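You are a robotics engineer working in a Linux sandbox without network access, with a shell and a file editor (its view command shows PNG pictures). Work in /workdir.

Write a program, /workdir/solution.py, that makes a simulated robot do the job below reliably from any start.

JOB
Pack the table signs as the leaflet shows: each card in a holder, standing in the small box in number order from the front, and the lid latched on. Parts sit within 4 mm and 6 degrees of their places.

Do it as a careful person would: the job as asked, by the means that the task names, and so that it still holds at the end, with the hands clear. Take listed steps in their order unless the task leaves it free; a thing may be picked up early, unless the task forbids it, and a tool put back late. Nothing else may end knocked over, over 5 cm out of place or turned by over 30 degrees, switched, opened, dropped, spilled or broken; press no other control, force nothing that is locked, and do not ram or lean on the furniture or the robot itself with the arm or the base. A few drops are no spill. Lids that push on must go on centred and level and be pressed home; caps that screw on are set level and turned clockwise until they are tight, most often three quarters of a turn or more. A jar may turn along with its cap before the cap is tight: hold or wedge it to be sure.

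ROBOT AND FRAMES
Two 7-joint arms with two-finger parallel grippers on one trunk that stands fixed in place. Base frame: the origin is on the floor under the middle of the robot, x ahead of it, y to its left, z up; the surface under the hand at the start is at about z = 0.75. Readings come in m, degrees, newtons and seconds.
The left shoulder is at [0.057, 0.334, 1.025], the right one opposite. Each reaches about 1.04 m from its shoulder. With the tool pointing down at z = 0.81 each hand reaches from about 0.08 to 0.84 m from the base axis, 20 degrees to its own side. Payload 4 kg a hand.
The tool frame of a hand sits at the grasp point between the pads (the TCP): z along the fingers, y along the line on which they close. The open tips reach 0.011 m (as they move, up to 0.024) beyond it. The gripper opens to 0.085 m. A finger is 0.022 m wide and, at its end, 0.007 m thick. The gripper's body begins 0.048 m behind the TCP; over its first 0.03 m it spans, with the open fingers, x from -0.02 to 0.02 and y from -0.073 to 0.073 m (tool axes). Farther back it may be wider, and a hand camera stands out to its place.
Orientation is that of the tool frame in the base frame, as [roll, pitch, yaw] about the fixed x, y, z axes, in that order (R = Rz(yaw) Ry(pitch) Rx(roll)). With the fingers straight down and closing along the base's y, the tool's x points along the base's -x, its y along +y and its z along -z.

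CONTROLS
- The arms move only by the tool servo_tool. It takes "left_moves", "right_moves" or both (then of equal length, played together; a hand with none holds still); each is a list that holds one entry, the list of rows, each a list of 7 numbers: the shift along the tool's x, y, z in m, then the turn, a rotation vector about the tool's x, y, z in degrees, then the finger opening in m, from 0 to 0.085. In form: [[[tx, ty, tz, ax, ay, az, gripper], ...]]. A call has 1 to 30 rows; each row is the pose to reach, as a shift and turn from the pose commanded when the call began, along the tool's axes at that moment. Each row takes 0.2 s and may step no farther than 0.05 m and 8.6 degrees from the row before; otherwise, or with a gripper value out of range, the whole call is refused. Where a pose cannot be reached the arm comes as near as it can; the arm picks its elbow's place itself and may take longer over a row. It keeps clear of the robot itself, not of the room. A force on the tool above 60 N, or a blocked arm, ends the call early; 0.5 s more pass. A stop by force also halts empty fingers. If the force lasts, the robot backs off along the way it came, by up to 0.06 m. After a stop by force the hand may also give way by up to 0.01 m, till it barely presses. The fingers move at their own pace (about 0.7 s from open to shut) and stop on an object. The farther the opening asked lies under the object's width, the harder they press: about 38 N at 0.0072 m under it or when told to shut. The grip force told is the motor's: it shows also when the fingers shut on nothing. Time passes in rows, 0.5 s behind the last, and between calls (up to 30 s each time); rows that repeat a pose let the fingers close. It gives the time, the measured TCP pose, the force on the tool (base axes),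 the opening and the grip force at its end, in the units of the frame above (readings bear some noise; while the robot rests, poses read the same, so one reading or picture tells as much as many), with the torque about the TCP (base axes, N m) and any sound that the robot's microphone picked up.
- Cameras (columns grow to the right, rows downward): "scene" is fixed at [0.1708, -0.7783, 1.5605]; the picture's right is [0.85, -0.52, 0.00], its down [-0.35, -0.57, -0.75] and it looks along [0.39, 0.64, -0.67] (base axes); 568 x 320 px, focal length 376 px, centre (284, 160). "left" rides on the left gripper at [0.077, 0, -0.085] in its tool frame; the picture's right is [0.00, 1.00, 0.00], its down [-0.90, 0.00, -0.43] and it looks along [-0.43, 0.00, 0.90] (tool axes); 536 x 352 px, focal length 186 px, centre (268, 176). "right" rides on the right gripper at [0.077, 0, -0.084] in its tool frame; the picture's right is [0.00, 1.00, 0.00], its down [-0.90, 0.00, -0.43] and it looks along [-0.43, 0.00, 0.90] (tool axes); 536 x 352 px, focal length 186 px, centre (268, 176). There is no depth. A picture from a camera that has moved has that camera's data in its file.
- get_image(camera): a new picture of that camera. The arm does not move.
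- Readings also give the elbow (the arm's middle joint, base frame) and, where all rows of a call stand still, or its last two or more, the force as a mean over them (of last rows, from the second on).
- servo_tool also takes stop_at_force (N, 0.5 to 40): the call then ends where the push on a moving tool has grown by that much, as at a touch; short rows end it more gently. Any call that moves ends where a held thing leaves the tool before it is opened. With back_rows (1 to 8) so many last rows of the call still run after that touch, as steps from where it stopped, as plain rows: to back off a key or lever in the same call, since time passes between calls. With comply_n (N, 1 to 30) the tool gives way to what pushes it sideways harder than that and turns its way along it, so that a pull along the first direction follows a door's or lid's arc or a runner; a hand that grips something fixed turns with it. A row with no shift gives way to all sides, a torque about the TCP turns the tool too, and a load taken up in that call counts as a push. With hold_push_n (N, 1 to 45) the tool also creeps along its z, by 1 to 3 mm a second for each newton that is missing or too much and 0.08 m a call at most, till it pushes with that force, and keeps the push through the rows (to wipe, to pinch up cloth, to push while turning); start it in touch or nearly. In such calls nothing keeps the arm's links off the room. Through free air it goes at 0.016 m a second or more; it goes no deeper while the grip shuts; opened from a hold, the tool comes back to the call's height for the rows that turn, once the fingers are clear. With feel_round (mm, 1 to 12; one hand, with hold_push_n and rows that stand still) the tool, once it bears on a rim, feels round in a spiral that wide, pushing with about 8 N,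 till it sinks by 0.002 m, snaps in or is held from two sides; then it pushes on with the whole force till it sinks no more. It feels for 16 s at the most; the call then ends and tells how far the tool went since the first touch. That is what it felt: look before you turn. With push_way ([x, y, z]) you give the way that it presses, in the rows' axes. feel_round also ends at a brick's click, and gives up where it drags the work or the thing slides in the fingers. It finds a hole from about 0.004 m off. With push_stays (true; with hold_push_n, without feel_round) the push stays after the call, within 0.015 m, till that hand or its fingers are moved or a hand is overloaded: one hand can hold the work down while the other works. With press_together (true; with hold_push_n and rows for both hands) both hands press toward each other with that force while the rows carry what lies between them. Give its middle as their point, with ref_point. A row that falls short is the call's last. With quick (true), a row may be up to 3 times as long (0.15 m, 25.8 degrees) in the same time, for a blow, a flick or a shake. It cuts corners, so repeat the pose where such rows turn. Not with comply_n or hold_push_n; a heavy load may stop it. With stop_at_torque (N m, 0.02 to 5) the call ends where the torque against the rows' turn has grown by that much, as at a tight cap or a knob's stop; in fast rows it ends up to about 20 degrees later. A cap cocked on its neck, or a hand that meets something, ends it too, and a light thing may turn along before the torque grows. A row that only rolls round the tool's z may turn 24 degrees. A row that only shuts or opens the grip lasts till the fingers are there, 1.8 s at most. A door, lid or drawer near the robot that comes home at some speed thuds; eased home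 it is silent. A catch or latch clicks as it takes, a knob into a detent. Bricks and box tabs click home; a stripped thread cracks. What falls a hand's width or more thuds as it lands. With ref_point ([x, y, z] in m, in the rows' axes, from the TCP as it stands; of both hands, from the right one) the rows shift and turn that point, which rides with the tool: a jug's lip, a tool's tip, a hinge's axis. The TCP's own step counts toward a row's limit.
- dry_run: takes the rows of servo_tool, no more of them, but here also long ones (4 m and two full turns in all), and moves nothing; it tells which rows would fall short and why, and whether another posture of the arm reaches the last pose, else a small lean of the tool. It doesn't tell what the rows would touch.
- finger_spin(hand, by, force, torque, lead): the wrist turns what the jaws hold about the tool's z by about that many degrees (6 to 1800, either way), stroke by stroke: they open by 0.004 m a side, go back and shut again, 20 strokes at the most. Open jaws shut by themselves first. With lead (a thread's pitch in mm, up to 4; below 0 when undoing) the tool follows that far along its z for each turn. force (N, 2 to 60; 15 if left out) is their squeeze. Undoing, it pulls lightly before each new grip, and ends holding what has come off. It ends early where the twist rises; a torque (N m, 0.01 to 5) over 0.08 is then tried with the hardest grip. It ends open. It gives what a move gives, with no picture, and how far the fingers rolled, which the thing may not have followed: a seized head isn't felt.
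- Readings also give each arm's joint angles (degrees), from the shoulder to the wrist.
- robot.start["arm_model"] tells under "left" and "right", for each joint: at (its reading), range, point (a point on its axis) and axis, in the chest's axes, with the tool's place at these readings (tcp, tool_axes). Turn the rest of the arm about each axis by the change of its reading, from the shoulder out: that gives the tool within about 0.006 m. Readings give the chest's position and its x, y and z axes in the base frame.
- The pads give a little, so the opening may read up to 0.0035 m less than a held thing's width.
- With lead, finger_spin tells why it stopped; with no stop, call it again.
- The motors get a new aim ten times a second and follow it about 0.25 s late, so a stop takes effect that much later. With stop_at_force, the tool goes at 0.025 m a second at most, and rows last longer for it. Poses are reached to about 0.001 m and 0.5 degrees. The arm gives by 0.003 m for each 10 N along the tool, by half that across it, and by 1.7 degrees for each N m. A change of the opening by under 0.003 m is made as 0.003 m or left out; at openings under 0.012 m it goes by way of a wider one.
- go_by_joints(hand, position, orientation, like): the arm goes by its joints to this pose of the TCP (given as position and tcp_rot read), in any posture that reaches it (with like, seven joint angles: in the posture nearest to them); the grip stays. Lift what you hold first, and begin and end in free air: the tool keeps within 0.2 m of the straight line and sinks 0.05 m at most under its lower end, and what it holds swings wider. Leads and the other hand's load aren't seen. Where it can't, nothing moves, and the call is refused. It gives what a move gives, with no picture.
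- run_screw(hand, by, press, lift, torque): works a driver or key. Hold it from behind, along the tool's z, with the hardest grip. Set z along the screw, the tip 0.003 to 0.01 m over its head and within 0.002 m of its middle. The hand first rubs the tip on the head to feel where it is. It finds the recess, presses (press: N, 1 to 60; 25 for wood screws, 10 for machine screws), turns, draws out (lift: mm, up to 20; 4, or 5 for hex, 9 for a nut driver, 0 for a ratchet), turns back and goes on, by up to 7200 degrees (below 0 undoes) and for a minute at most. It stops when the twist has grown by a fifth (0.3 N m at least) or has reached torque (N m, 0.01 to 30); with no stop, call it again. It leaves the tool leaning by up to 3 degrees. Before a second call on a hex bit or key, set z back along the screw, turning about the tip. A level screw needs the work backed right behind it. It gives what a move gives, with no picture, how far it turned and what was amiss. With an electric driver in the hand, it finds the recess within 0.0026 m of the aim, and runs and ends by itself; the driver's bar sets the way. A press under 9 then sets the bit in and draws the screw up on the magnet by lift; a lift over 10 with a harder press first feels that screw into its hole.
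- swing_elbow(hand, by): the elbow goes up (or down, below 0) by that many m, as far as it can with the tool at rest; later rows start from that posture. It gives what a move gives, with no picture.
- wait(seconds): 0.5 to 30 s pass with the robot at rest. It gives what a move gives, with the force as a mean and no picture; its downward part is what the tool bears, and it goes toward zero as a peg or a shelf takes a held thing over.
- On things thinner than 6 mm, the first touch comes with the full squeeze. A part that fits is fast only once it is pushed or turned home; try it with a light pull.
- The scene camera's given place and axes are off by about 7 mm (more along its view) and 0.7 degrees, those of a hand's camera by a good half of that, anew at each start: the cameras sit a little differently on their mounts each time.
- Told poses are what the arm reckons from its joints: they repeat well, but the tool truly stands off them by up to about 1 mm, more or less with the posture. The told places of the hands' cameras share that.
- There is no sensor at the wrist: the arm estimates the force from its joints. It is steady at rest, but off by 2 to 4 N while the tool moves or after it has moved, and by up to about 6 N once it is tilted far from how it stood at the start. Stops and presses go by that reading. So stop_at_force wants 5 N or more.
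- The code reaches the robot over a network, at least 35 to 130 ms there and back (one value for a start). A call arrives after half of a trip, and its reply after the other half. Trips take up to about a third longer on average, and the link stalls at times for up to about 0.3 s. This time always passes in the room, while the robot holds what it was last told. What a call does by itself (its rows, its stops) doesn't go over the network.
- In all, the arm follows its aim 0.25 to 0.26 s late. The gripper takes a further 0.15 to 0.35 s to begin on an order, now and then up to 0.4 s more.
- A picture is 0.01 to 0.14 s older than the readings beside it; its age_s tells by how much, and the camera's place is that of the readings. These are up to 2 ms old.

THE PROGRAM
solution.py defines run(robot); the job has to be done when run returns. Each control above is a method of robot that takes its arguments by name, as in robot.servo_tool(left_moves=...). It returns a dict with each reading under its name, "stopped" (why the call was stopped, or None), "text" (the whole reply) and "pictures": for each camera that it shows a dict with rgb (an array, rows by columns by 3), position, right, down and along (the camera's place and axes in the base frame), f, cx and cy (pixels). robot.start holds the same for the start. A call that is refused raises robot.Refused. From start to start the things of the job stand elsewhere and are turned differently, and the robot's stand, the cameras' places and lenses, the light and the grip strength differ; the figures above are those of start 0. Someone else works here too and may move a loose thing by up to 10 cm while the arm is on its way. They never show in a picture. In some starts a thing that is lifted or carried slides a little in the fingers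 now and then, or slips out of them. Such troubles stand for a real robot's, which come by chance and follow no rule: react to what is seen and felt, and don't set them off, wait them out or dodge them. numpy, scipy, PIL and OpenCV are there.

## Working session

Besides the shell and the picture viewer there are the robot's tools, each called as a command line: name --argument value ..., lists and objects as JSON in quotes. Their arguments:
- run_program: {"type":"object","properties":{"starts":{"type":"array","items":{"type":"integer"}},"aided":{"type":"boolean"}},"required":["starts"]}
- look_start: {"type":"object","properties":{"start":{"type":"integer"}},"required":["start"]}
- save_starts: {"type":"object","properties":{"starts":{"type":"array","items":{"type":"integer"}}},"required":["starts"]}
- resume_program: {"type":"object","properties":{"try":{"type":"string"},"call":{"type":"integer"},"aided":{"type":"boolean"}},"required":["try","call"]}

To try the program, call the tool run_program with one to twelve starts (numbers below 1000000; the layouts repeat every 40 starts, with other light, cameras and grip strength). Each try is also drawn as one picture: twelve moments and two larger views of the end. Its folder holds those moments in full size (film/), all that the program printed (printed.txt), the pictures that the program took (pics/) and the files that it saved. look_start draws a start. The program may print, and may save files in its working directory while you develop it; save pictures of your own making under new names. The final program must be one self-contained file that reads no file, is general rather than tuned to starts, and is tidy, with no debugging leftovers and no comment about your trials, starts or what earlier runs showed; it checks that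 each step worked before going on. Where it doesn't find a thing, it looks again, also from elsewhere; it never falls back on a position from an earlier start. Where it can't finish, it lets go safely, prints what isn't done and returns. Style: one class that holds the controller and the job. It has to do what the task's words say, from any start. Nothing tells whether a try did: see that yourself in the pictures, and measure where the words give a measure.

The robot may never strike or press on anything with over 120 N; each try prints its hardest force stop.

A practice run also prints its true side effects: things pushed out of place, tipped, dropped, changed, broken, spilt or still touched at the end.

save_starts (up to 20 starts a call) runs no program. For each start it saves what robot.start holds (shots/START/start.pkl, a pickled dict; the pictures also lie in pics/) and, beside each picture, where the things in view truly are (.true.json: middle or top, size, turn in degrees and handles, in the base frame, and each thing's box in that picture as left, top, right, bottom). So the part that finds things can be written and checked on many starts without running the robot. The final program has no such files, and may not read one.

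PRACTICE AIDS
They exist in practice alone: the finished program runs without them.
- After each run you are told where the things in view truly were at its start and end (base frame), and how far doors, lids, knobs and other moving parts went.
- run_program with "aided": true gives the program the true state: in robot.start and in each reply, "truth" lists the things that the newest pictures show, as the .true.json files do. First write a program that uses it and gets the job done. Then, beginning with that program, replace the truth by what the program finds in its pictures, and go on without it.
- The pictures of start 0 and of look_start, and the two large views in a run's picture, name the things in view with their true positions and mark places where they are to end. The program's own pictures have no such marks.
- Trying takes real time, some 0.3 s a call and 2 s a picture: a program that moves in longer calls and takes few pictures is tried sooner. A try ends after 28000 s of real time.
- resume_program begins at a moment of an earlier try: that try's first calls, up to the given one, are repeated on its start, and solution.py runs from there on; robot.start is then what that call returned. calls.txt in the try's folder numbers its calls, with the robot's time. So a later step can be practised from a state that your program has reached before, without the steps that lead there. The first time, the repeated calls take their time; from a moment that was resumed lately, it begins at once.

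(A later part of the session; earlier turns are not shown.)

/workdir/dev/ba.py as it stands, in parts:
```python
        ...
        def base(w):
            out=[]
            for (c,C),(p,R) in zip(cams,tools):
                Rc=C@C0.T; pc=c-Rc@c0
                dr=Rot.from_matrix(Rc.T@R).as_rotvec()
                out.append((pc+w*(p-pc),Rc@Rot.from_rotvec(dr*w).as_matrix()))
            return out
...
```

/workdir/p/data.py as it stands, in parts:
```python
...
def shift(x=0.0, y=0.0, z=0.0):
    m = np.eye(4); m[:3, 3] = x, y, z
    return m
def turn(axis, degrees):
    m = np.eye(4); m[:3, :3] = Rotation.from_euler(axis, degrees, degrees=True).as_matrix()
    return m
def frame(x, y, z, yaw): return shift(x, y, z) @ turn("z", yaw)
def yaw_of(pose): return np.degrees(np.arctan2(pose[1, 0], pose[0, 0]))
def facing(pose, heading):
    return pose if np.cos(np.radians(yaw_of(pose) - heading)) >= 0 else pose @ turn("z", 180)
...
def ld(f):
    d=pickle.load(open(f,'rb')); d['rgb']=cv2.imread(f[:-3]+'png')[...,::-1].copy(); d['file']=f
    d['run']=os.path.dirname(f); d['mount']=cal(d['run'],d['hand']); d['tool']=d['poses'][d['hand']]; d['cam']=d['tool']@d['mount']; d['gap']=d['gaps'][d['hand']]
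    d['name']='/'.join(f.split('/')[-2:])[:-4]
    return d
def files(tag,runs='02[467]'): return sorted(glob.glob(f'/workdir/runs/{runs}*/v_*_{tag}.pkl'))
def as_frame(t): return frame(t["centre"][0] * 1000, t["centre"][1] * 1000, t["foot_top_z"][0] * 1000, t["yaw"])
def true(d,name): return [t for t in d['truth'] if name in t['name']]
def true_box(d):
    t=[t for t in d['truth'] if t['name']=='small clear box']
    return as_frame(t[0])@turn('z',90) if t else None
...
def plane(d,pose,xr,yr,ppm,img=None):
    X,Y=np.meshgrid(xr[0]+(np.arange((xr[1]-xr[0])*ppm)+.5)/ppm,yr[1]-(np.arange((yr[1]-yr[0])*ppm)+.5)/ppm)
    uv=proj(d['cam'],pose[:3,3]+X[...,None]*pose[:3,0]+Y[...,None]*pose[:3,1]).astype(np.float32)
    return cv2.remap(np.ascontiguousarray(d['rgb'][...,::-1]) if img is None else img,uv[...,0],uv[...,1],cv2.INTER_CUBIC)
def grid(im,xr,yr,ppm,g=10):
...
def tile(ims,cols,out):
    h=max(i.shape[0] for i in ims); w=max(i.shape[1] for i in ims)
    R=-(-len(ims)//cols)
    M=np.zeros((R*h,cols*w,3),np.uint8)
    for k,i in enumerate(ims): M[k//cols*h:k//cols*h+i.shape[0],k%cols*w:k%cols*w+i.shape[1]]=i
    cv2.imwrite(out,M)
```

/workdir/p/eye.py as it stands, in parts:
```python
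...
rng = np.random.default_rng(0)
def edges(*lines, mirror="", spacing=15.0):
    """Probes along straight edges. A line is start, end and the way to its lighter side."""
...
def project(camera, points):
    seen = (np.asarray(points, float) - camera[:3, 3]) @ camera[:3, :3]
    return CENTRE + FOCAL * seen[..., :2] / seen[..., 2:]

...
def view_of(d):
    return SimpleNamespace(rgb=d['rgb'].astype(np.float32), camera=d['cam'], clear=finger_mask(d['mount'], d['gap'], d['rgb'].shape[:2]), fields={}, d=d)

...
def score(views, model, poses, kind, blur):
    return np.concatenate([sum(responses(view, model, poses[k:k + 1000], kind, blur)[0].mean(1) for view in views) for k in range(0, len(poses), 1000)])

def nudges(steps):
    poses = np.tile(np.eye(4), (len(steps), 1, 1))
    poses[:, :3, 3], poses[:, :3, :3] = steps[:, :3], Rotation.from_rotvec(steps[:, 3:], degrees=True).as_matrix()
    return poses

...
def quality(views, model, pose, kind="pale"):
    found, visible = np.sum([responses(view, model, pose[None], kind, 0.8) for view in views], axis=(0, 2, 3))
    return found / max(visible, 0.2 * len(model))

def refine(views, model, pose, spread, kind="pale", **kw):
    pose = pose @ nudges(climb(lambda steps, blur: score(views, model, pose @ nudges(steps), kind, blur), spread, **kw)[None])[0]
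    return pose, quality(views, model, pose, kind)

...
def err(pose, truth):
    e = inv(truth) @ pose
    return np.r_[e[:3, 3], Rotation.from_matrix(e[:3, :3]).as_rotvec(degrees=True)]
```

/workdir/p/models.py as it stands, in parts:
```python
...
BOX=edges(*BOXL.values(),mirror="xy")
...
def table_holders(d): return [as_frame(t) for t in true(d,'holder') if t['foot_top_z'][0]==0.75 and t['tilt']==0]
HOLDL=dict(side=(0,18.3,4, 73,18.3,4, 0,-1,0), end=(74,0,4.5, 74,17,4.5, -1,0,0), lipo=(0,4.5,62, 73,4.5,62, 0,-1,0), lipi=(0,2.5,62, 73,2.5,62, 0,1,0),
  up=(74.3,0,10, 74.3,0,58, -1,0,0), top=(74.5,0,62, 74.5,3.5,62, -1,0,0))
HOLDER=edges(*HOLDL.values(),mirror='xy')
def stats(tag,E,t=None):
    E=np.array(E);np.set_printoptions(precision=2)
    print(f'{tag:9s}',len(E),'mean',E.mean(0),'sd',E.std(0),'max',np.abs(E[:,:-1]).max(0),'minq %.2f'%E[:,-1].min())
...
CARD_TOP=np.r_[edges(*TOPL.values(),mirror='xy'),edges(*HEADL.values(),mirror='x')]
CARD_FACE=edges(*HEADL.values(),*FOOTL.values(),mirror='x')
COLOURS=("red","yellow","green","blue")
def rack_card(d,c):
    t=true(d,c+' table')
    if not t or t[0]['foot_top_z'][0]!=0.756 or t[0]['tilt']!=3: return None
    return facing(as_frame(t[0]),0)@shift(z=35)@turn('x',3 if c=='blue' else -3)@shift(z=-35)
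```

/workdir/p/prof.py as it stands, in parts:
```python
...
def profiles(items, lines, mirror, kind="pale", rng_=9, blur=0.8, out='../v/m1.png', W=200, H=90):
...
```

View /workdir/v/m1.png

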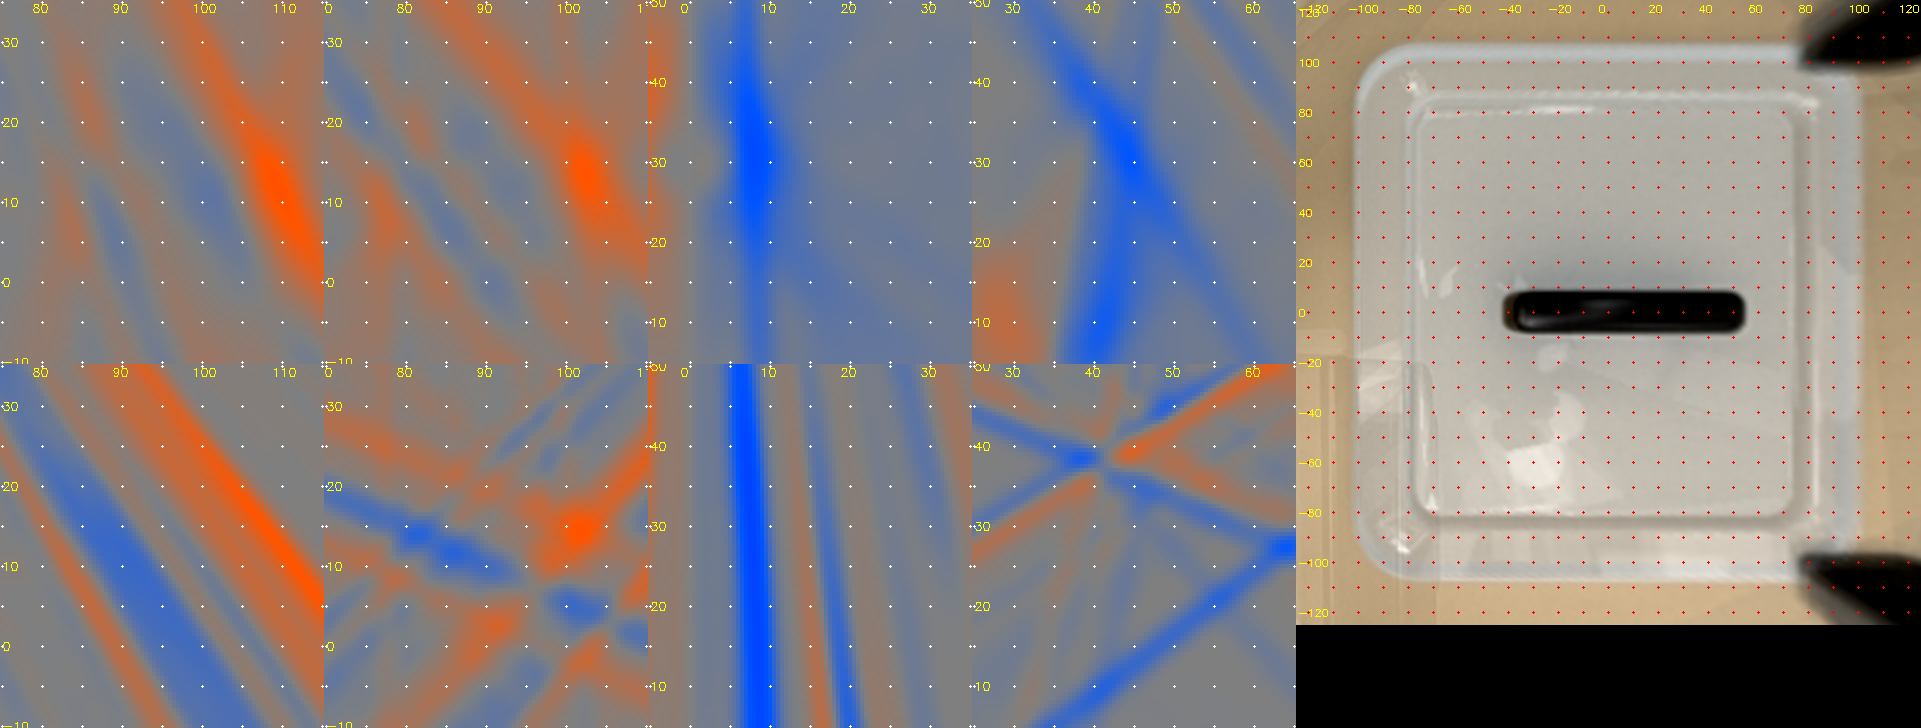

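```bash
cd /workdir/p && cat >> models.py <<'E'
LIDL=dict(ox=(102.3,42,14, 102.3,86,14, -1,0,0), oy=(0,109.3,12.5, 80,109.3,12.5, 0,-1,0), corner=(99.5,97,13, 90,106.5,13, -1,-1,0),
  hs=(0,7.8,32, 36,7.8,32, 0,1,0), he=(41,0,35.5, 41,4,35.5, 1,0,0), hf=(41,0,9.5, 41,4,9.5, 1,0,0))
LID=edges(*LIDL.values(),mirror='xy')
def latch_frame(box,side,angle): return box@turn('z',0 if side=='left' else 180)@shift(0,107.5,74)@turn('x',-angle)
E
cat > t17.py <<'E'
from models import *
from prof import *
A={'yz':[], 'xz':[], 'xy':[]};L=[]
for tag in 'box full latch raised prelid latchlid shut lidded'.split():
    fs=files(tag);fs=fs[::max(1,len(fs)//16)]
    for d in map(ld,fs):
        v=view_of(d);B=true_box(d)
        if tag not in('latchlid','shut','lidded'): B,q=refine([v],BOX,B,(4,4,3,0,0,1))
        g=d['rgb'].max(2).astype(np.float32);g=np.clip(g/np.median(g),0,1)
        for side in('left','right'):
            t=true(d,side+' latch')
            if not t: continue
            if tag in('latch','raised','latchlid','shut') and side!=d['hand']: continue
            if tag not in('latch','raised','latchlid','shut') and side==d['hand']: continue
            T=latch_frame(B,side,t[0]['now']);L.append((v,T))
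            A['yz'].append(plane(d,T@turn('z',90)@turn('x',90),(-30,30),(-20,50),8,g))
            A['xz'].append(plane(d,T@shift(y=4)@turn('x',90),(-50,50),(-20,50),8,g))
ims=[grid(cv2.cvtColor(np.clip(np.percentile(A[k],85,axis=0)*255,0,255).astype(np.uint8),cv2.COLOR_GRAY2BGR),xr,(-20,50),8,5) for k,xr in(('yz',(-30,30)),('xz',(-50,50)))]
tile(ims,2,'../v/m1.png')
E
python t17.py; cd ..; D=runs/027_start42; python - <<'E'
import cv2,numpy as np,glob
D='/workdir/runs/027_start42/'
ims=[cv2.resize(cv2.imread(glob.glob(D+f'v_*_{t}.png')[0])[y:y+130,190:350],None,fx=2.5,fy=2.5,interpolation=cv2.INTER_CUBIC) for t,y in(('latch',70),('raised',70),('shut',60),('prelid',0))]
a=cv2.imread('/workdir/v/m1.png');b=np.clip(np.hstack(ims)*1.6,0,255).astype(np.uint8)
cv2.imwrite('/workdir/v/m1.png',np.vstack([a,b]))
E
```

```text
(no output)
```

View /workdir/v/m1.png

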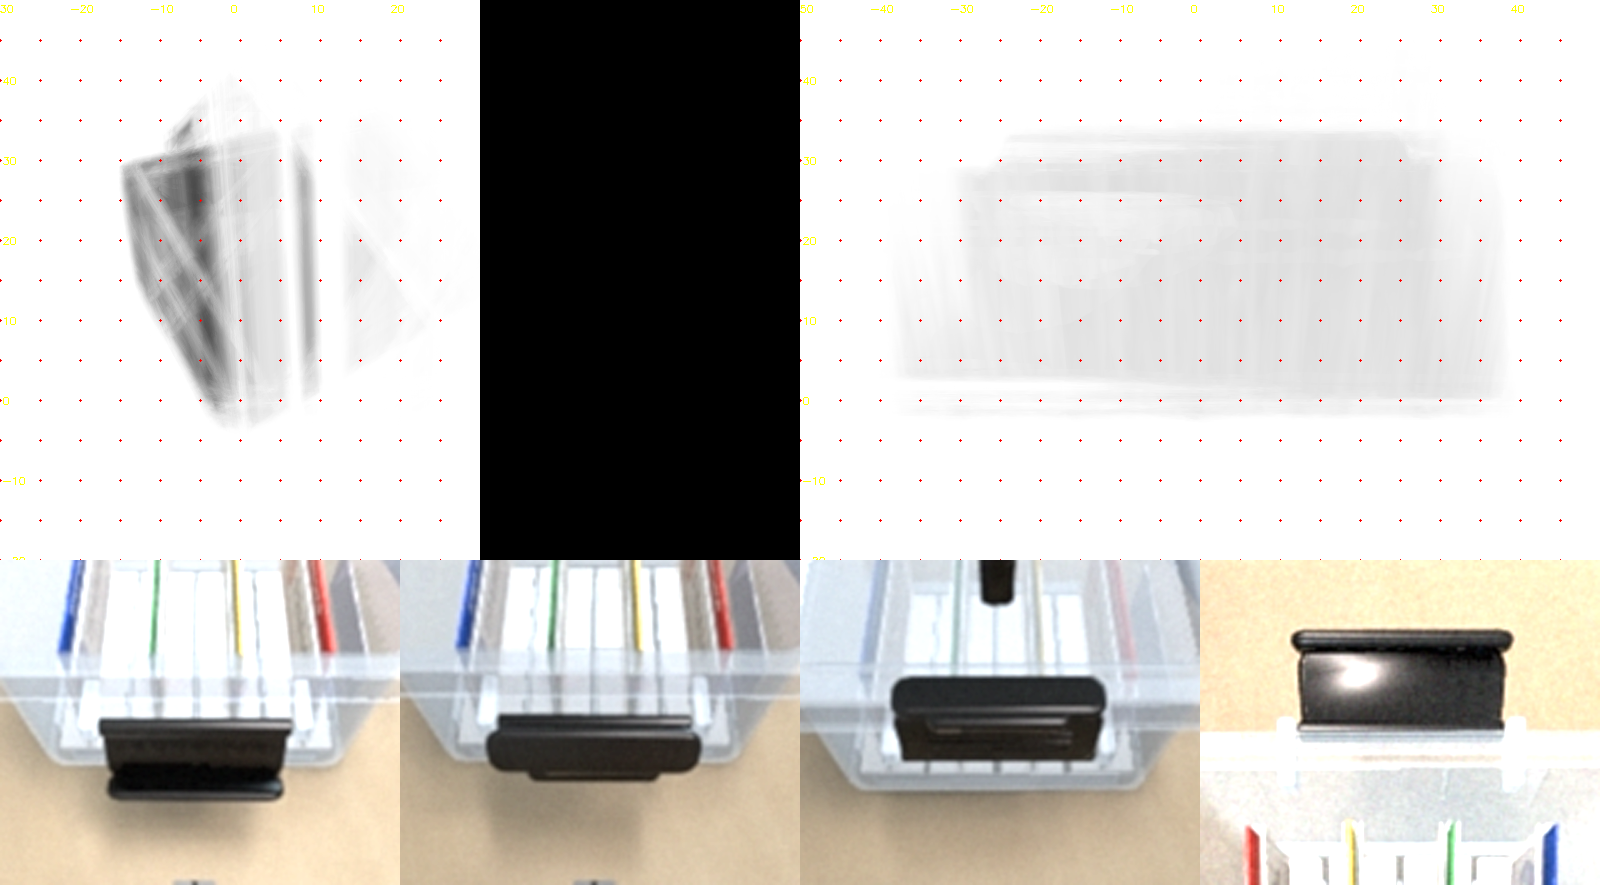

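```bash
cd /workdir/p && cat >> models.py <<'E'
LATL=dict(tip=(0,-15,29.5, 32,-15,29.5, 0,-1,0), back=(0,6.5,32, 25,6.5,32, 0,1,0), hside=(38.5,-11,30, 38.5,1,31, 1,0,0), pside=(37.5,1,4, 37.5,1,25, 1,0,0), top=(0,-3,32.5, 30,-3,32.5, 0,0,1))
LATCH=edges(*LATL.values(),mirror='x')
def latch_angle(views,box,side):
    A=np.arange(-4,165.); P=np.array([latch_frame(box,side,a) for a in A]); s=score(views,LATCH,P,'bright',0.8)
    return A[s.argmax()],quality(views,LATCH,P[s.argmax()],'bright')
E
cat > t18.py <<'E'
from models import *
from prof import *
from collections import defaultdict
E=defaultdict(list);items=defaultdict(list)
for tag in 'box carded latch raised prelid latchlid shut lidded'.split():
    fs=files(tag);fs=fs[::max(1,len(fs)//32)]
    for d in map(ld,fs):
        v=view_of(d);B=true_box(d)
        if tag not in('latchlid','shut','lidded'): B,q=refine([v],BOX,B,(4,4,3,0,0,1))
        for side in('left','right'):
            t=true(d,side+' latch')
            if not t: continue
            if tag in('latch','raised','latchlid','shut') and side!=d['hand']: continue
            a,q=latch_angle([v],B,side); k=tag+('N' if side==d['hand'] else 'F')
            E[k].append((a-t[0]['now'],q))
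            if k in('latchN','raisedN','shutN','prelidF','prelidN','cardedF'):items[k].append((v,latch_frame(B,side,t[0]['now'])))
for k,e in E.items(): stats(k,e)
profiles(items,LATL,'x','bright',rng_=6,H=70)
for tag in 'survey lid lidheld lidover liddown lidded latchlid shut'.split():
    E=[]
    for d in map(ld,files(tag)):
        t=true(d,'lid with');v=view_of(d)
        if not t or t[0]['tilt']: continue
        T=facing(as_frame(t[0]),yaw_of(d['tool'])+180)
        p,q=refine([v],LID,T@frame(*rng.uniform(-3,3,2),0,rng.uniform(-2,2)),(8,8,0 if tag=='survey' else 6,0,0,4));E.append(np.r_[err(p,T)[[0,1,2,5]],q])
    stats(tag,E)
E
python t18.py
```

```text
boxF      19 mean [-24.95   0.42] sd [19.94  0.08] max [107.] minq 0.30
boxN      19 mean [-5.2  0.4] sd [36.93  0.11] max [161.8] minq 0.00
cardedN   59 mean [0.27 0.34] sd [10.93  0.08] max [67.] minq 0.22
cardedF   59 mean [-14.29   0.4 ] sd [22.5   0.07] max [161.3] minq 0.31
latchN    32 mean [-68.63   0.71] sd [1.22 0.04] max [71.6] minq 0.63
raisedN   32 mean [1.32 0.49] sd [3.5  0.04] max [5.9] minq 0.42
prelidF   16 mean [-25.07   0.63] sd [7.41 0.04] max [33.1] minq 0.55
prelidN   16 mean [-51.47   0.57] sd [39.19  0.15] max [93.3] minq 0.30
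latchlidN 32 mean [-2.34  0.47] sd [8.58 0.04] max [44.] minq 0.39
shutN     32 mean [13.24  0.52] sd [15.07  0.08] max [49.] minq 0.38
liddedF   16 mean [-50.69   0.47] sd [12.92  0.06] max [93.] minq 0.35
liddedN   16 mean [-46.62   0.61] sd [15.67  0.05] max [58.3] minq 0.55
survey    54 mean [ 0.4   0.27  0.   -0.33  0.74] sd [1.64 2.57 0.   1.19 0.21] max [5.63 8.84 0.   4.44] minq 0.15
lid       16 mean [ 0.05 -0.09 -0.61 -0.13  0.86] sd [0.65 0.64 0.55 0.35 0.05] max [1.44 1.82 2.39 0.62] minq 0.76
lidheld   13 mean [ 0.21  0.41  0.04 -0.13  0.6 ] sd [0.56 1.09 0.97 0.38 0.04] max [1.38 2.68 2.06 1.11] minq 0.50
lidover   16 mean [ 0.25 -0.08 -0.09 -0.02  0.6 ] sd [0.78 0.65 1.2  0.32 0.05] max [1.92 1.77 2.76 0.96] minq 0.51
liddown   16 mean [ 0.61 -0.05 -0.03 -0.31  0.63] sd [1.57 0.64 0.88 0.51 0.04] max [4.43 1.53 2.17 1.62] minq 0.57
lidded    16 mean [ 0.09 -0.14  0.41 -0.05  0.8 ] sd [0.81 0.51 0.5  0.23 0.08] max [2.   1.25 1.19 0.47] minq 0.64
latchlid  32 mean [-0.1   0.18  0.43 -0.06  0.75] sd [0.98 0.63 0.78 0.33 0.06] max [3.02 1.46 2.26 1.08] minq 0.58
shut      28 mean [-0.03  0.2   0.43  0.08  0.72] sd [1.12 0.58 0.91 0.45 0.08] max [3.59 1.71 2.37 1.54] minq 0.58
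```

View /workdir/v/m1.png

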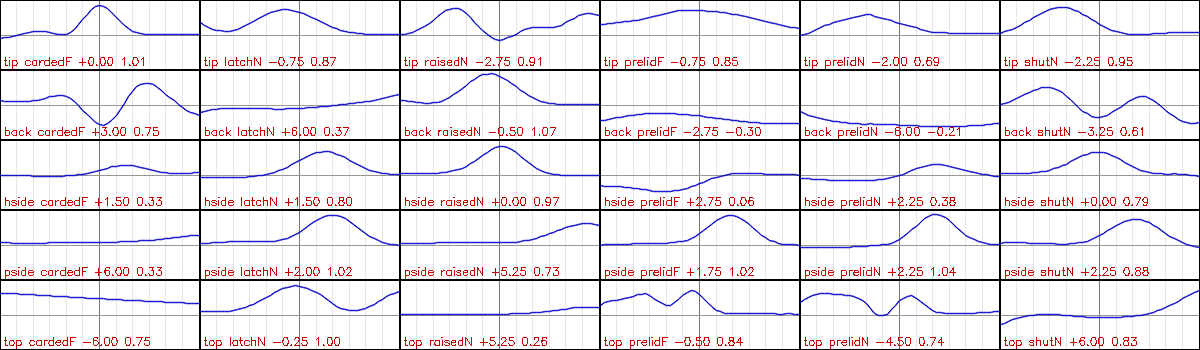

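```bash
cd /workdir/p && cat >> models.py <<'E'
LP=np.array([(38.5,-2,-2),(38.5,2,-2),(39.5,-13.5,29),(39.5,-13.5,31),(39.5,2.5,32.5),(26,9,23)],float)
def latch_angle(view,box,side,LP=LP):
    bright=view.rgb.max(2)
    dark=cv2.resize(np.clip(2.2-4*bright/np.percentile(bright,75),-1,1),None,fx=3,fy=3)
    pts=np.c_[np.r_[LP,LP*(-1,1,1)],np.ones(2*len(LP))];S=[];A=np.arange(-6,168.,2)
    for a in A:
        uv=project(view.camera,(pts@latch_frame(box,side,a).T)[:,:3])*3+1
        m=cv2.fillConvexPoly(np.zeros(dark.shape,np.uint8),cv2.convexHull(np.rint(uv).astype(np.int32)),1)
        S.append((dark[m>0].sum(),dark[m>0].mean() if m.any() else 0))
    S=np.array(S);k=S[:,0].argmax();return A[k],S[k,1]
E
cat > t18.py <<'E'
from models import *
from collections import defaultdict
E=defaultdict(list)
for tag in 'carded latch raised prelid latchlid shut lidded'.split():
    fs=files(tag);fs=fs[::max(1,len(fs)//32)]
    for d in map(ld,fs):
        v=view_of(d);B=true_box(d)
        if tag not in('latchlid','shut','lidded'): B,q=refine([v],BOX,B,(4,4,3,0,0,1))
        for side in('left','right'):
            t=true(d,side+' latch')
            if not t: continue
            if tag in('latch','raised','latchlid','shut') and side!=d['hand']: continue
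            a,q=latch_angle(v,B,side); k=tag+('N' if side==d['hand'] else 'F')
            E[k].append((a-t[0]['now'],q))
            if tag=='shut' and (abs(a)>4 or t[0]['now']>2): print(d['name'],a,t[0]['now'])
for k,e in E.items(): stats(k,e)
E
python t18.py
```

```text
024_start22/v_079_shut 6.0 -0.0
024_start22/v_080_shut 22.0 -0.0
026_start43/v_073_shut 8.0 -0.0
026_start43/v_074_shut 10.0 -0.0
026_start51/v_079_shut 6.0 -0.0
026_start51/v_080_shut 8.0 -0.0
027_start40/v_074_shut 12.0 -0.0
027_start42/v_074_shut 8.0 -0.0
027_start44/v_083_shut 50.0 -0.0
027_start44/v_084_shut 8.0 -0.0
027_start45/v_073_shut 6.0 -0.0
027_start46/v_064_shut 8.0 -0.0
027_start46/v_065_shut 12.0 -0.0
027_start47/v_074_shut 10.0 -0.0
027_start48/v_064_shut 6.0 -0.0
027_start48/v_065_shut 8.0 -0.0
027_start49/v_072_shut 8.0 0.0
027_start49/v_073_shut 8.0 0.0
027_start50/v_079_shut 8.0 -0.0
027_start50/v_080_shut 24.0 16.4
027_start52/v_072_shut 10.0 -0.0
027_start52/v_073_shut 6.0 0.0
027_start53/v_079_shut 6.0 -0.0
027_start53/v_080_shut 10.0 -0.0
027_start55/v_076_shut 8.0 -0.0
027_start55/v_077_shut 8.0 0.0
cardedN   59 mean [-21.01  -0.38] sd [40.8   0.25] max [155.8] minq -0.70
cardedF   59 mean [-1.85 -0.12] sd [0.46 0.11] max [3.7] minq -0.52
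latchN    32 mean [5.9  0.85] sd [1.96 0.04] max [8.4] minq 0.72
raisedN   32 mean [5.16 0.72] sd [2.49 0.04] max [7.7] minq 0.57
prelidF   16 mean [32.81  0.67] sd [7.32 0.07] max [42.9] minq 0.52
prelidN   16 mean [8.47 0.48] sd [8.81 0.07] max [26.4] minq 0.37
latchlidN 32 mean [4.12 0.73] sd [4.45 0.06] max [18.] minq 0.51
shutN     32 mean [8.99 0.75] sd [8.17 0.25] max [50.] minq -0.58
liddedF   16 mean [23.37  0.88] sd [10.4   0.05] max [58.7] minq 0.77
liddedN   16 mean [16.63  0.01] sd [11.75  0.02] max [60.2] minq -0.03
```

```bash
cd /workdir/p && cat > t19.py <<'E'
from models import *
I=[]
for tag in 'latch raised prelid latchlid shut lidded'.split():
    fs=files(tag);fs=fs[::max(1,len(fs)//16)]
    for d in map(ld,fs):
        v=view_of(d);B=true_box(d)
        if tag not in('latchlid','shut','lidded'): B,q=refine([v],BOX,B,(4,4,3,0,0,1))
        side=d['hand'] if tag in('latch','raised','latchlid','shut') else 'left'
        t=true(d,side+' latch')
        if not t: continue
        T=latch_frame(B,side,t[0]['now']);u,w=np.clip(project(v.camera,T[:3,3]).astype(int)-(70,60),0,None)
        bright=v.rgb.max(2);dark=cv2.resize(np.clip(2.2-4*bright/np.percentile(bright,75),-1,1)[w:w+120,u:u+140],None,fx=4,fy=4)
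        I.append((v.camera,T,dark,(u,w)))
def total(LP):
    pts=np.c_[np.r_[LP,LP*(-1,1,1)],np.ones(2*len(LP))];s=0
    for cam,T,dark,o in I:
        uv=(project(cam,(pts@T.T)[:,:3])-o)*4+1.5
        m=cv2.fillConvexPoly(np.zeros(dark.shape,np.uint8),cv2.convexHull(np.rint(uv).astype(np.int32)),1)
        s+=dark[m>0].sum()/(dark>0).sum()
    return s/len(I)
P=LP.copy();b=total(P);print(b)
for st in (2,1,1,0.5):
    for i in range(6):
        for j in range(3):
            for sg in(1,-1):
                while True:
                    Q=P.copy();Q[i,j]+=sg*st;s=total(Q)
                    if s>b+1e-5: P,b=Q,s
                    else: break
print(b,P.tolist())
E
python t19.py
```

```text
0.6981135271425067
0.7631094414710491 [[38.0, -3.0, -1.5], [39.5, 2.5, -1.5], [37.5, -13.0, 29.0], [-0.5, -6.0, 31.0], [39.0, -1.5, 31.0], [21.0, 13.0, 23.0]]
```

```bash
cd /workdir/p && sed -i 's/^LP=np.array.*/LP=np.array([(38.5,-3,-1.5),(38.5,2.5,-1.5),(37.5,-13,29),(39,-1.5,31),(21,13,23)],float)/' models.py && python t18.py
```

```text
024_start22/v_080_shut 14.0 -0.0
026_start43/v_074_shut 6.0 -0.0
026_start54/v_079_shut -6.0 -0.0
027_start40/v_073_shut -6.0 -0.0
027_start40/v_074_shut 6.0 -0.0
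027_start42/v_073_shut -6.0 -0.0
027_start44/v_083_shut 50.0 -0.0
027_start46/v_065_shut 6.0 -0.0
027_start50/v_080_shut 16.0 16.4
cardedN   59 mean [-16.23  -0.4 ] sd [36.1   0.24] max [155.8] minq -0.73
cardedF   59 mean [-3.55 -0.18] sd [0.66 0.1 ] max [3.9] minq -0.50
latchN    32 mean [-3.98  0.87] sd [3.55 0.04] max [9.8] minq 0.75
raisedN   32 mean [0.72 0.81] sd [1.29 0.05] max [3.5] minq 0.65
prelidF   16 mean [2.93 0.7 ] sd [2.79 0.07] max [8.1] minq 0.53
prelidN   16 mean [1.97 0.47] sd [2.15 0.06] max [8.2] minq 0.34
latchlidN 32 mean [0.06 0.81] sd [2.81 0.07] max [8.6] minq 0.58
shutN     32 mean [2.42 0.8 ] sd [9.43 0.26] max [50.] minq -0.58
liddedF   16 mean [8.24 0.89] sd [12.07  0.05] max [44.] minq 0.80
liddedN   16 mean [-13.62   0.03] sd [5.51 0.03] max [24.4] minq -0.02
```

```bash
cd /workdir/p && cat >> eye.py <<'E'

def search(views, model, base, span, turns, kind="pale", count=1, step=6):
    """Look for a model all over a level rectangle (half sizes span) about base, turned by up to turns degrees."""
    x, y, yaw = (axis.ravel() for axis in np.meshgrid(*(np.arange(-half, half + 1, pace) for half, pace in zip((*span, turns), (step, step, 5)))))
    steps = np.c_[x, y, np.zeros((len(x), 3)), yaw]
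    order = np.random.default_rng(0).permutation(len(model))
    place = lambda steps: shift(*base[:3, 3]) @ nudges(steps) @ shift(*-base[:3, 3]) @ base
    for probes, keep in ((20, 20000), (60, 2000), (len(model), 2000)):
        marks = np.concatenate([score(views, model[order[:probes]], place(part), kind, 1.6) for part in np.array_split(steps, len(steps) // 20000 + 1)])
        steps = steps[np.argsort(-marks)[:keep]]
    found = []
    while len(steps) and len(found) < 2 * count + 3:
        found.append(refine(views, model, place(steps[:1])[0], (9, 9, 0, 0, 0, 6), kind, first=500))
        steps = steps[np.hypot(*(steps - steps[0])[:, :2].T) > 20]
    return sorted(found, key=lambda f: -f[1])
E
cat > t20.py <<'E'
from models import *
import time
fs=files('survey')
for a,b in zip(fs[::2],fs[1::2]):
    A,B=ld(a),ld(b);V=[view_of(A),view_of(B)];tr={'truth':A['truth']+B['truth']};t0=time.time();s=A['name'][4:17]
    def rep(name,F,Ts):
        good=[];bad=[]
        for p,q in F:
            e=min([np.linalg.norm((p-T)[:2,3])+abs((yaw_of(p)-yaw_of(T)+90)%180-90) for T in Ts],default=99)
            (good if e<9 else bad).append(q)
        return f" {name} {' '.join('%.0f'%(q*100) for q in good[:4])} /{max(bad,default=0)*100:.0f}"+('  !!' if Ts and (not good or max(bad,default=0)>good[0]) else '')
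    s+=rep('box',search(V,BOX,shift(650,-150,750),(250,350),40),[true_box(tr)])
    s+=rep('lid',search(V,LID,shift(650,-350,750),(250,350),90),[as_frame(t) for t in true(tr,'lid with')])
    s+=rep('hold',search(V,HOLDER,shift(700,50,750),(350,400),90,count=4),table_holders(tr))
    for c in COLOURS:
        T=rack_card(tr,c)
        s+=rep(c[0],search(V,CARD_TOP,shift(620,250,756),(250,250),45,c),[T] if T is not None else [])
    print(s,'t%.0f'%(time.time()-t0),flush=True)
E
python t20.py
```

```text
start22/v_001 box 56 /25 lid 76 /33 hold 58 56 53 48 /28 r 41 /27 y 36 /28 g 47 /30 b 45 /27 t3
start41/v_001 box 64 /25 lid 82 /37 hold 59 55 52 50 /28 r 40 /24 y 36 /22 g 42 /26 b 46 /24 t3
start43/v_001 box 68 /32 lid 68 /27 hold 63 59 54 51 /33 r 43 /31 y 33 /24 g 48 /35 b 48 /34 t3
start51/v_001 box 56 /24 lid 74 /33 hold 43 42 39 31 /25 r 47 /36 y 36 /24 g 49 36 /35 b 48 /30 t3
start54/v_001 box 55 /26 lid 83 /45 hold 41 36 35 35 /26 r 55 36 /31 y 45 /29 g 55 /43 b 52 /36 t3
start59/v_001 box 58 /24 lid 74 /36 hold 57 50 49 48 /35 r 49 /31 y 32 /25 g 57 /37 b 40 /26 t3
start71/v_001 box 64 /28 lid 81 /42 hold 52 47 45 44 /28 r 46 /36 y 40 /26 g 50 /33 b 51 /33 t3
start40/v_001 box 67 /26 lid 82 /41 hold 67 53 49 49 /37 r 49 /38 y 42 /27 g 62 /45 b 55 /34 t3
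start42/v_001 box 66 /28 lid 81 /53 hold 63 55 53 52 /33 r 45 /29 y 33 /22 g 60 /47 b 50 /34 t3
start44/v_001 box 75 /37 lid 85 /35 hold 69 50 50 46 /30 r 54 /35 y 39 /27 g 59 /43 b 46 /32 t3
start44/v_007 box 74 /37 lid 83 /33 hold 66 51 50 /29 r 54 /34 y 38 /27 g 57 /41 b 45 /32 t3
start44/v_018 box 74 /36 lid 82 /27 hold 65 50 50 /32 r 54 /34 y 37 /28 g 59 /42 b 44 /30 t3
start44/v_061 box 68 /33 lid 84 /29 hold  /29 r  /14 y  /11 g  /25 b 42 /29 t3
start45/v_001 box 69 /32 lid 85 /47 hold 65 59 57 54 /34 r 55 /38 y 41 /27 g 57 /38 b 56 /35 t3
start45/v_050 box 60 /29 lid 82 /45 hold  /26 r  /24 y  /18 g  /23 b  /54 t3
start46/v_001 box 58 /33 lid 76 /25 hold 45 42 40 39 /38 r 37 /24 y 38 /25 g 41 /28 b 43 /26 t3
start46/v_007 box 62 /31 lid 75 /27 hold 46 40 40 /26 r 36 /23 y 40 /25 g 42 /26 b 42 /23 t3
start47/v_001 box 74 /32 lid 77 /50 hold 61 58 51 46 /34 r 45 /30 y 36 /27 g 48 /36 b 43 /31 t3
start48/v_001 box 79 /36 lid 89 /53 hold 58 56 44 42 /34 r 44 /27 y 36 /24 g 45 /30 b 42 /28 t3
start48/v_025 box 73 /30 lid 88 /54 hold  /38 r 41 /25 y 34 /24 g 40 /26 b 42 /26 t3
start49/v_001 box 63 /28 lid 72 /54 hold 63 57 51 49 /36 r 42 /38 y 33 /26 g 52 /37 b 47 /35 t3
start49/v_050 box 55 /24 lid 72 /52 hold  /32 r  /10 y  /9 g  /37 b  /47 t3
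start50/v_001 box 65 /28 lid 82 /46 hold 59 54 50 43 /30 r 42 /25 y 34 /20 g 36 /25 b 45 /29 t3
start52/v_001 box 76 /38 lid 77 /39 hold 59 58 55 51 /38 r 52 /36 y 42 /27 g 54 /36 b 52 /35 t4
start52/v_050 box 62 /22 lid 78 /42 hold  /39 r  /22 y  /14 g  /22 b 51 /36 t4
start53/v_001 box 62 /31 lid 78 /50 hold 45 43 42 41 /28 r 31 /19 y 29 /23 g 35 /23 b 39 /27 t4
start55/v_001 box 69 /31 lid 85 /53 hold 66 65 60 55 /31 r 57 /35 y 49 /30 g 54 /33 b 58 /39 t4
```

```bash
cd /workdir/p && tail -12 ../runs/027_start44/printed.txt | cut -c1-220; tail -8 ../runs/024_start22/printed.txt | cut -c1-220; cat > t21.py <<'E'
from models import *
import json
for tag in 'lidover liddown lidded latchlid shut'.split():
    E=[]
    for d in map(ld,files(tag)):
        v=view_of(d);T=true_box(d)
        p,q=refine([v],BOX,T@frame(*rng.uniform(-3,3,2),0,rng.uniform(-1,1)),(8,8,3,0,0,3));E.append(np.r_[err(p,T)[[0,1,2,5]],q])
    stats(tag,E)
EDGE=edges((0,0,0, 0,300,0, 1,0,0),mirror='y',spacing=8)
FAR=edges(*[HOLDL[k] for k in ('side','end','lipo','up','top')],mirror='xy')
fs=files('survey')
FLAT=shift(35,0,1)@turn('z',-90)@turn('x',90)
for a,b in zip(fs[::2],fs[1::2]):
    A,B=ld(a),ld(b);V=[view_of(A),view_of(B)];tr={'truth':A['truth']+B['truth']};s=A['name'][4:17]
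    p,q=refine(V,EDGE,shift(450,0,750),(170,0,0,0,0,3),'bright',first=4000);s+=' edge %.0f %.1f q%.2f'%(p[0,3],yaw_of(p),q)
    F=search(V,FAR,shift(700,50,750),(350,400),90,count=4);Ts=table_holders(tr)
    s+=' '+' '.join('%.0f%s'%(q*100,'' if min([np.linalg.norm((p-T)[:2,3]) for T in Ts],default=99)<8 else 'x') for p,q in F[:6])
    for c in COLOURS:
        p,q=search(V,CARD_FACE,shift(620,100,750)@FLAT,(330,400),180,c)[0] if 0 else (None,0)
    print(s)
E
python t21.py
```

```text
   AFTER holder [0.683, 0.02, 0.781] in box frame [143.7 218.8   0. ] yaw -91.0 tilt 0 [0.75, 0.812]
  SLIP holder right d [-0.7  0.4 -6.3] tilt 0 want 0.1 gap 7.2 t 147.3 at [0.507, -0.19, 0.891]
  SLIP red table left d [-0.7 -1.  -6.5] tilt 2 want 0.1 gap 1.6 t 215.4 at [0.465, -0.187, 0.85]
   heard: thud 281.3
  SLIP green table left d [ -17.9   24.7 -149.8] tilt 90 want 0.3 gap 0.0 t 281.3 at [0.548, -0.028, 0.751]
  STOP stopped in row 5 (left hand): the held thing left the tool; the commanded pose is now the measured one
TROUBLE dropped green table
   AFTER green table [0.548, -0.028, 0.751] in box frame [ 11.4 163.8   0. ] yaw -4.0 tilt 90 [0.75, 0.751]
lid lean 0 gap 15.6
  set down [ 0.4 -0.4  0.4]
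  RESULT lid [-1.  -0.1  0. ] 0 0
  push 92.0 [27.7 26.6] [-0.0, -0.0] 2
   heard: click
  push 84.0 [29.9 28.4] [-0.0, -0.0] 2
  MOVED small clear box [0.71, -0.26, 0.798] [0.705, -0.259, 0.797] -92.0 0
  MOVED lid with the black handle [0.71, -0.259, 0.861] [0.705, -0.257, 0.861] 88.0 6
  MOVED red table card [0.65, -0.255, 0.793] [0.644, -0.257, 0.793] -92.0 0
  MOVED yellow table card [0.69, -0.259, 0.793] [0.685, -0.258, 0.793] -93.0 0
  MOVED green table card [0.731, -0.262, 0.794] [0.726, -0.259, 0.793] -93.0 0
  MOVED blue table card [0.772, -0.266, 0.793] [0.767, -0.26, 0.793] -93.0 0
lidover   16 mean [-0.26 -0.59 -0.05  0.04  0.65] sd [0.56 0.88 0.72 0.2  0.05] max [1.21 2.32 2.27 0.47] minq 0.55
liddown   16 mean [-0.09 -0.27 -0.76  0.07  0.58] sd [0.79 0.88 0.63 0.18 0.04] max [2.07 1.86 2.5  0.45] minq 0.50
lidded    16 mean [-0.17 -0.77 -0.46  0.03  0.57] sd [0.57 0.71 0.62 0.17 0.04] max [1.42 2.22 2.23 0.35] minq 0.51
latchlid  32 mean [-0.34 -0.44  0.3  -0.06  0.46] sd [1.22 1.97 0.72 0.24 0.05] max [3.61 5.4  1.85 0.51] minq 0.36
shut      32 mean [-0.05 -0.3   0.82  0.02  0.42] sd [1.   2.97 1.06 0.35 0.05] max [2.82 7.93 3.   0.87] minq 0.31
start22/v_001 edge 499 -0.2 q1.08 79 75 68 65 41x 39x
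start41/v_001 edge 500 -0.2 q1.14 84 74 65 63 44x 42x
start43/v_001 edge 450 -0.1 q1.11 85 76 68 68 43x 42x
start51/v_001 edge 498 -0.0 q1.07 63 59 56 47 43x 39x
start54/v_001 edge 499 -0.0 q1.14 60 52 52 45 42x 38x
start59/v_001 edge 550 0.1 q1.13 70 67 64 55 43x 38x
start71/v_001 edge 400 0.0 q1.08 60 57 56 56 38x 38x
start40/v_001 edge 350 -0.1 q1.20 83 69 62 61 46x 44x
start42/v_001 edge 399 -0.2 q1.11 84 70 67 59 48x 44x
start44/v_001 edge 350 0.1 q1.13 85 71 60 55 45x 44x
start44/v_007 edge 351 0.0 q1.13 85 70 63 56 45x 42x
start44/v_018 edge 350 -0.1 q1.16 85 70 62 46x 45x 43x
start44/v_061 edge 351 0.1 q1.13 43x 36x 34x 32x 31x 30x
start45/v_001 edge 400 -0.3 q1.20 83 74 73 64 44x 39x
start45/v_050 edge 399 -0.2 q1.20 43x 40x 36x 35x 32x 31x
start46/v_001 edge 401 -0.2 q0.83 63 60 52 48 40x 36x
start46/v_007 edge 401 0.0 q0.91 65 60 52 41x 37x 35x
start47/v_001 edge 449 -0.1 q1.08 84 76 60 59 44x 44x
start48/v_001 edge 400 -0.0 q1.16 78 64 61 52x 47 43x
start48/v_025 edge 400 -0.2 q1.10 47x 44x 38x 32x 31x 31x
start49/v_001 edge 400 -0.1 q1.12 84 69 69 58 39x 37x
start49/v_050 edge 399 -0.1 q1.08 39x 39x 36x 35x 29x 27x
start50/v_001 edge 450 -0.0 q1.05 82 73 63 51 42x 41x
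start52/v_001 edge 450 -0.1 q1.11 77 77 66 66 48x 41x
start52/v_050 edge 450 0.0 q1.10 49x 47x 44x 38x 37x 37x
start53/v_001 edge 449 -0.1 q1.10 60 60 51 47 44x 42x
start55/v_001 edge 450 -0.1 q1.15 87 83 70 66 40x 40x
```

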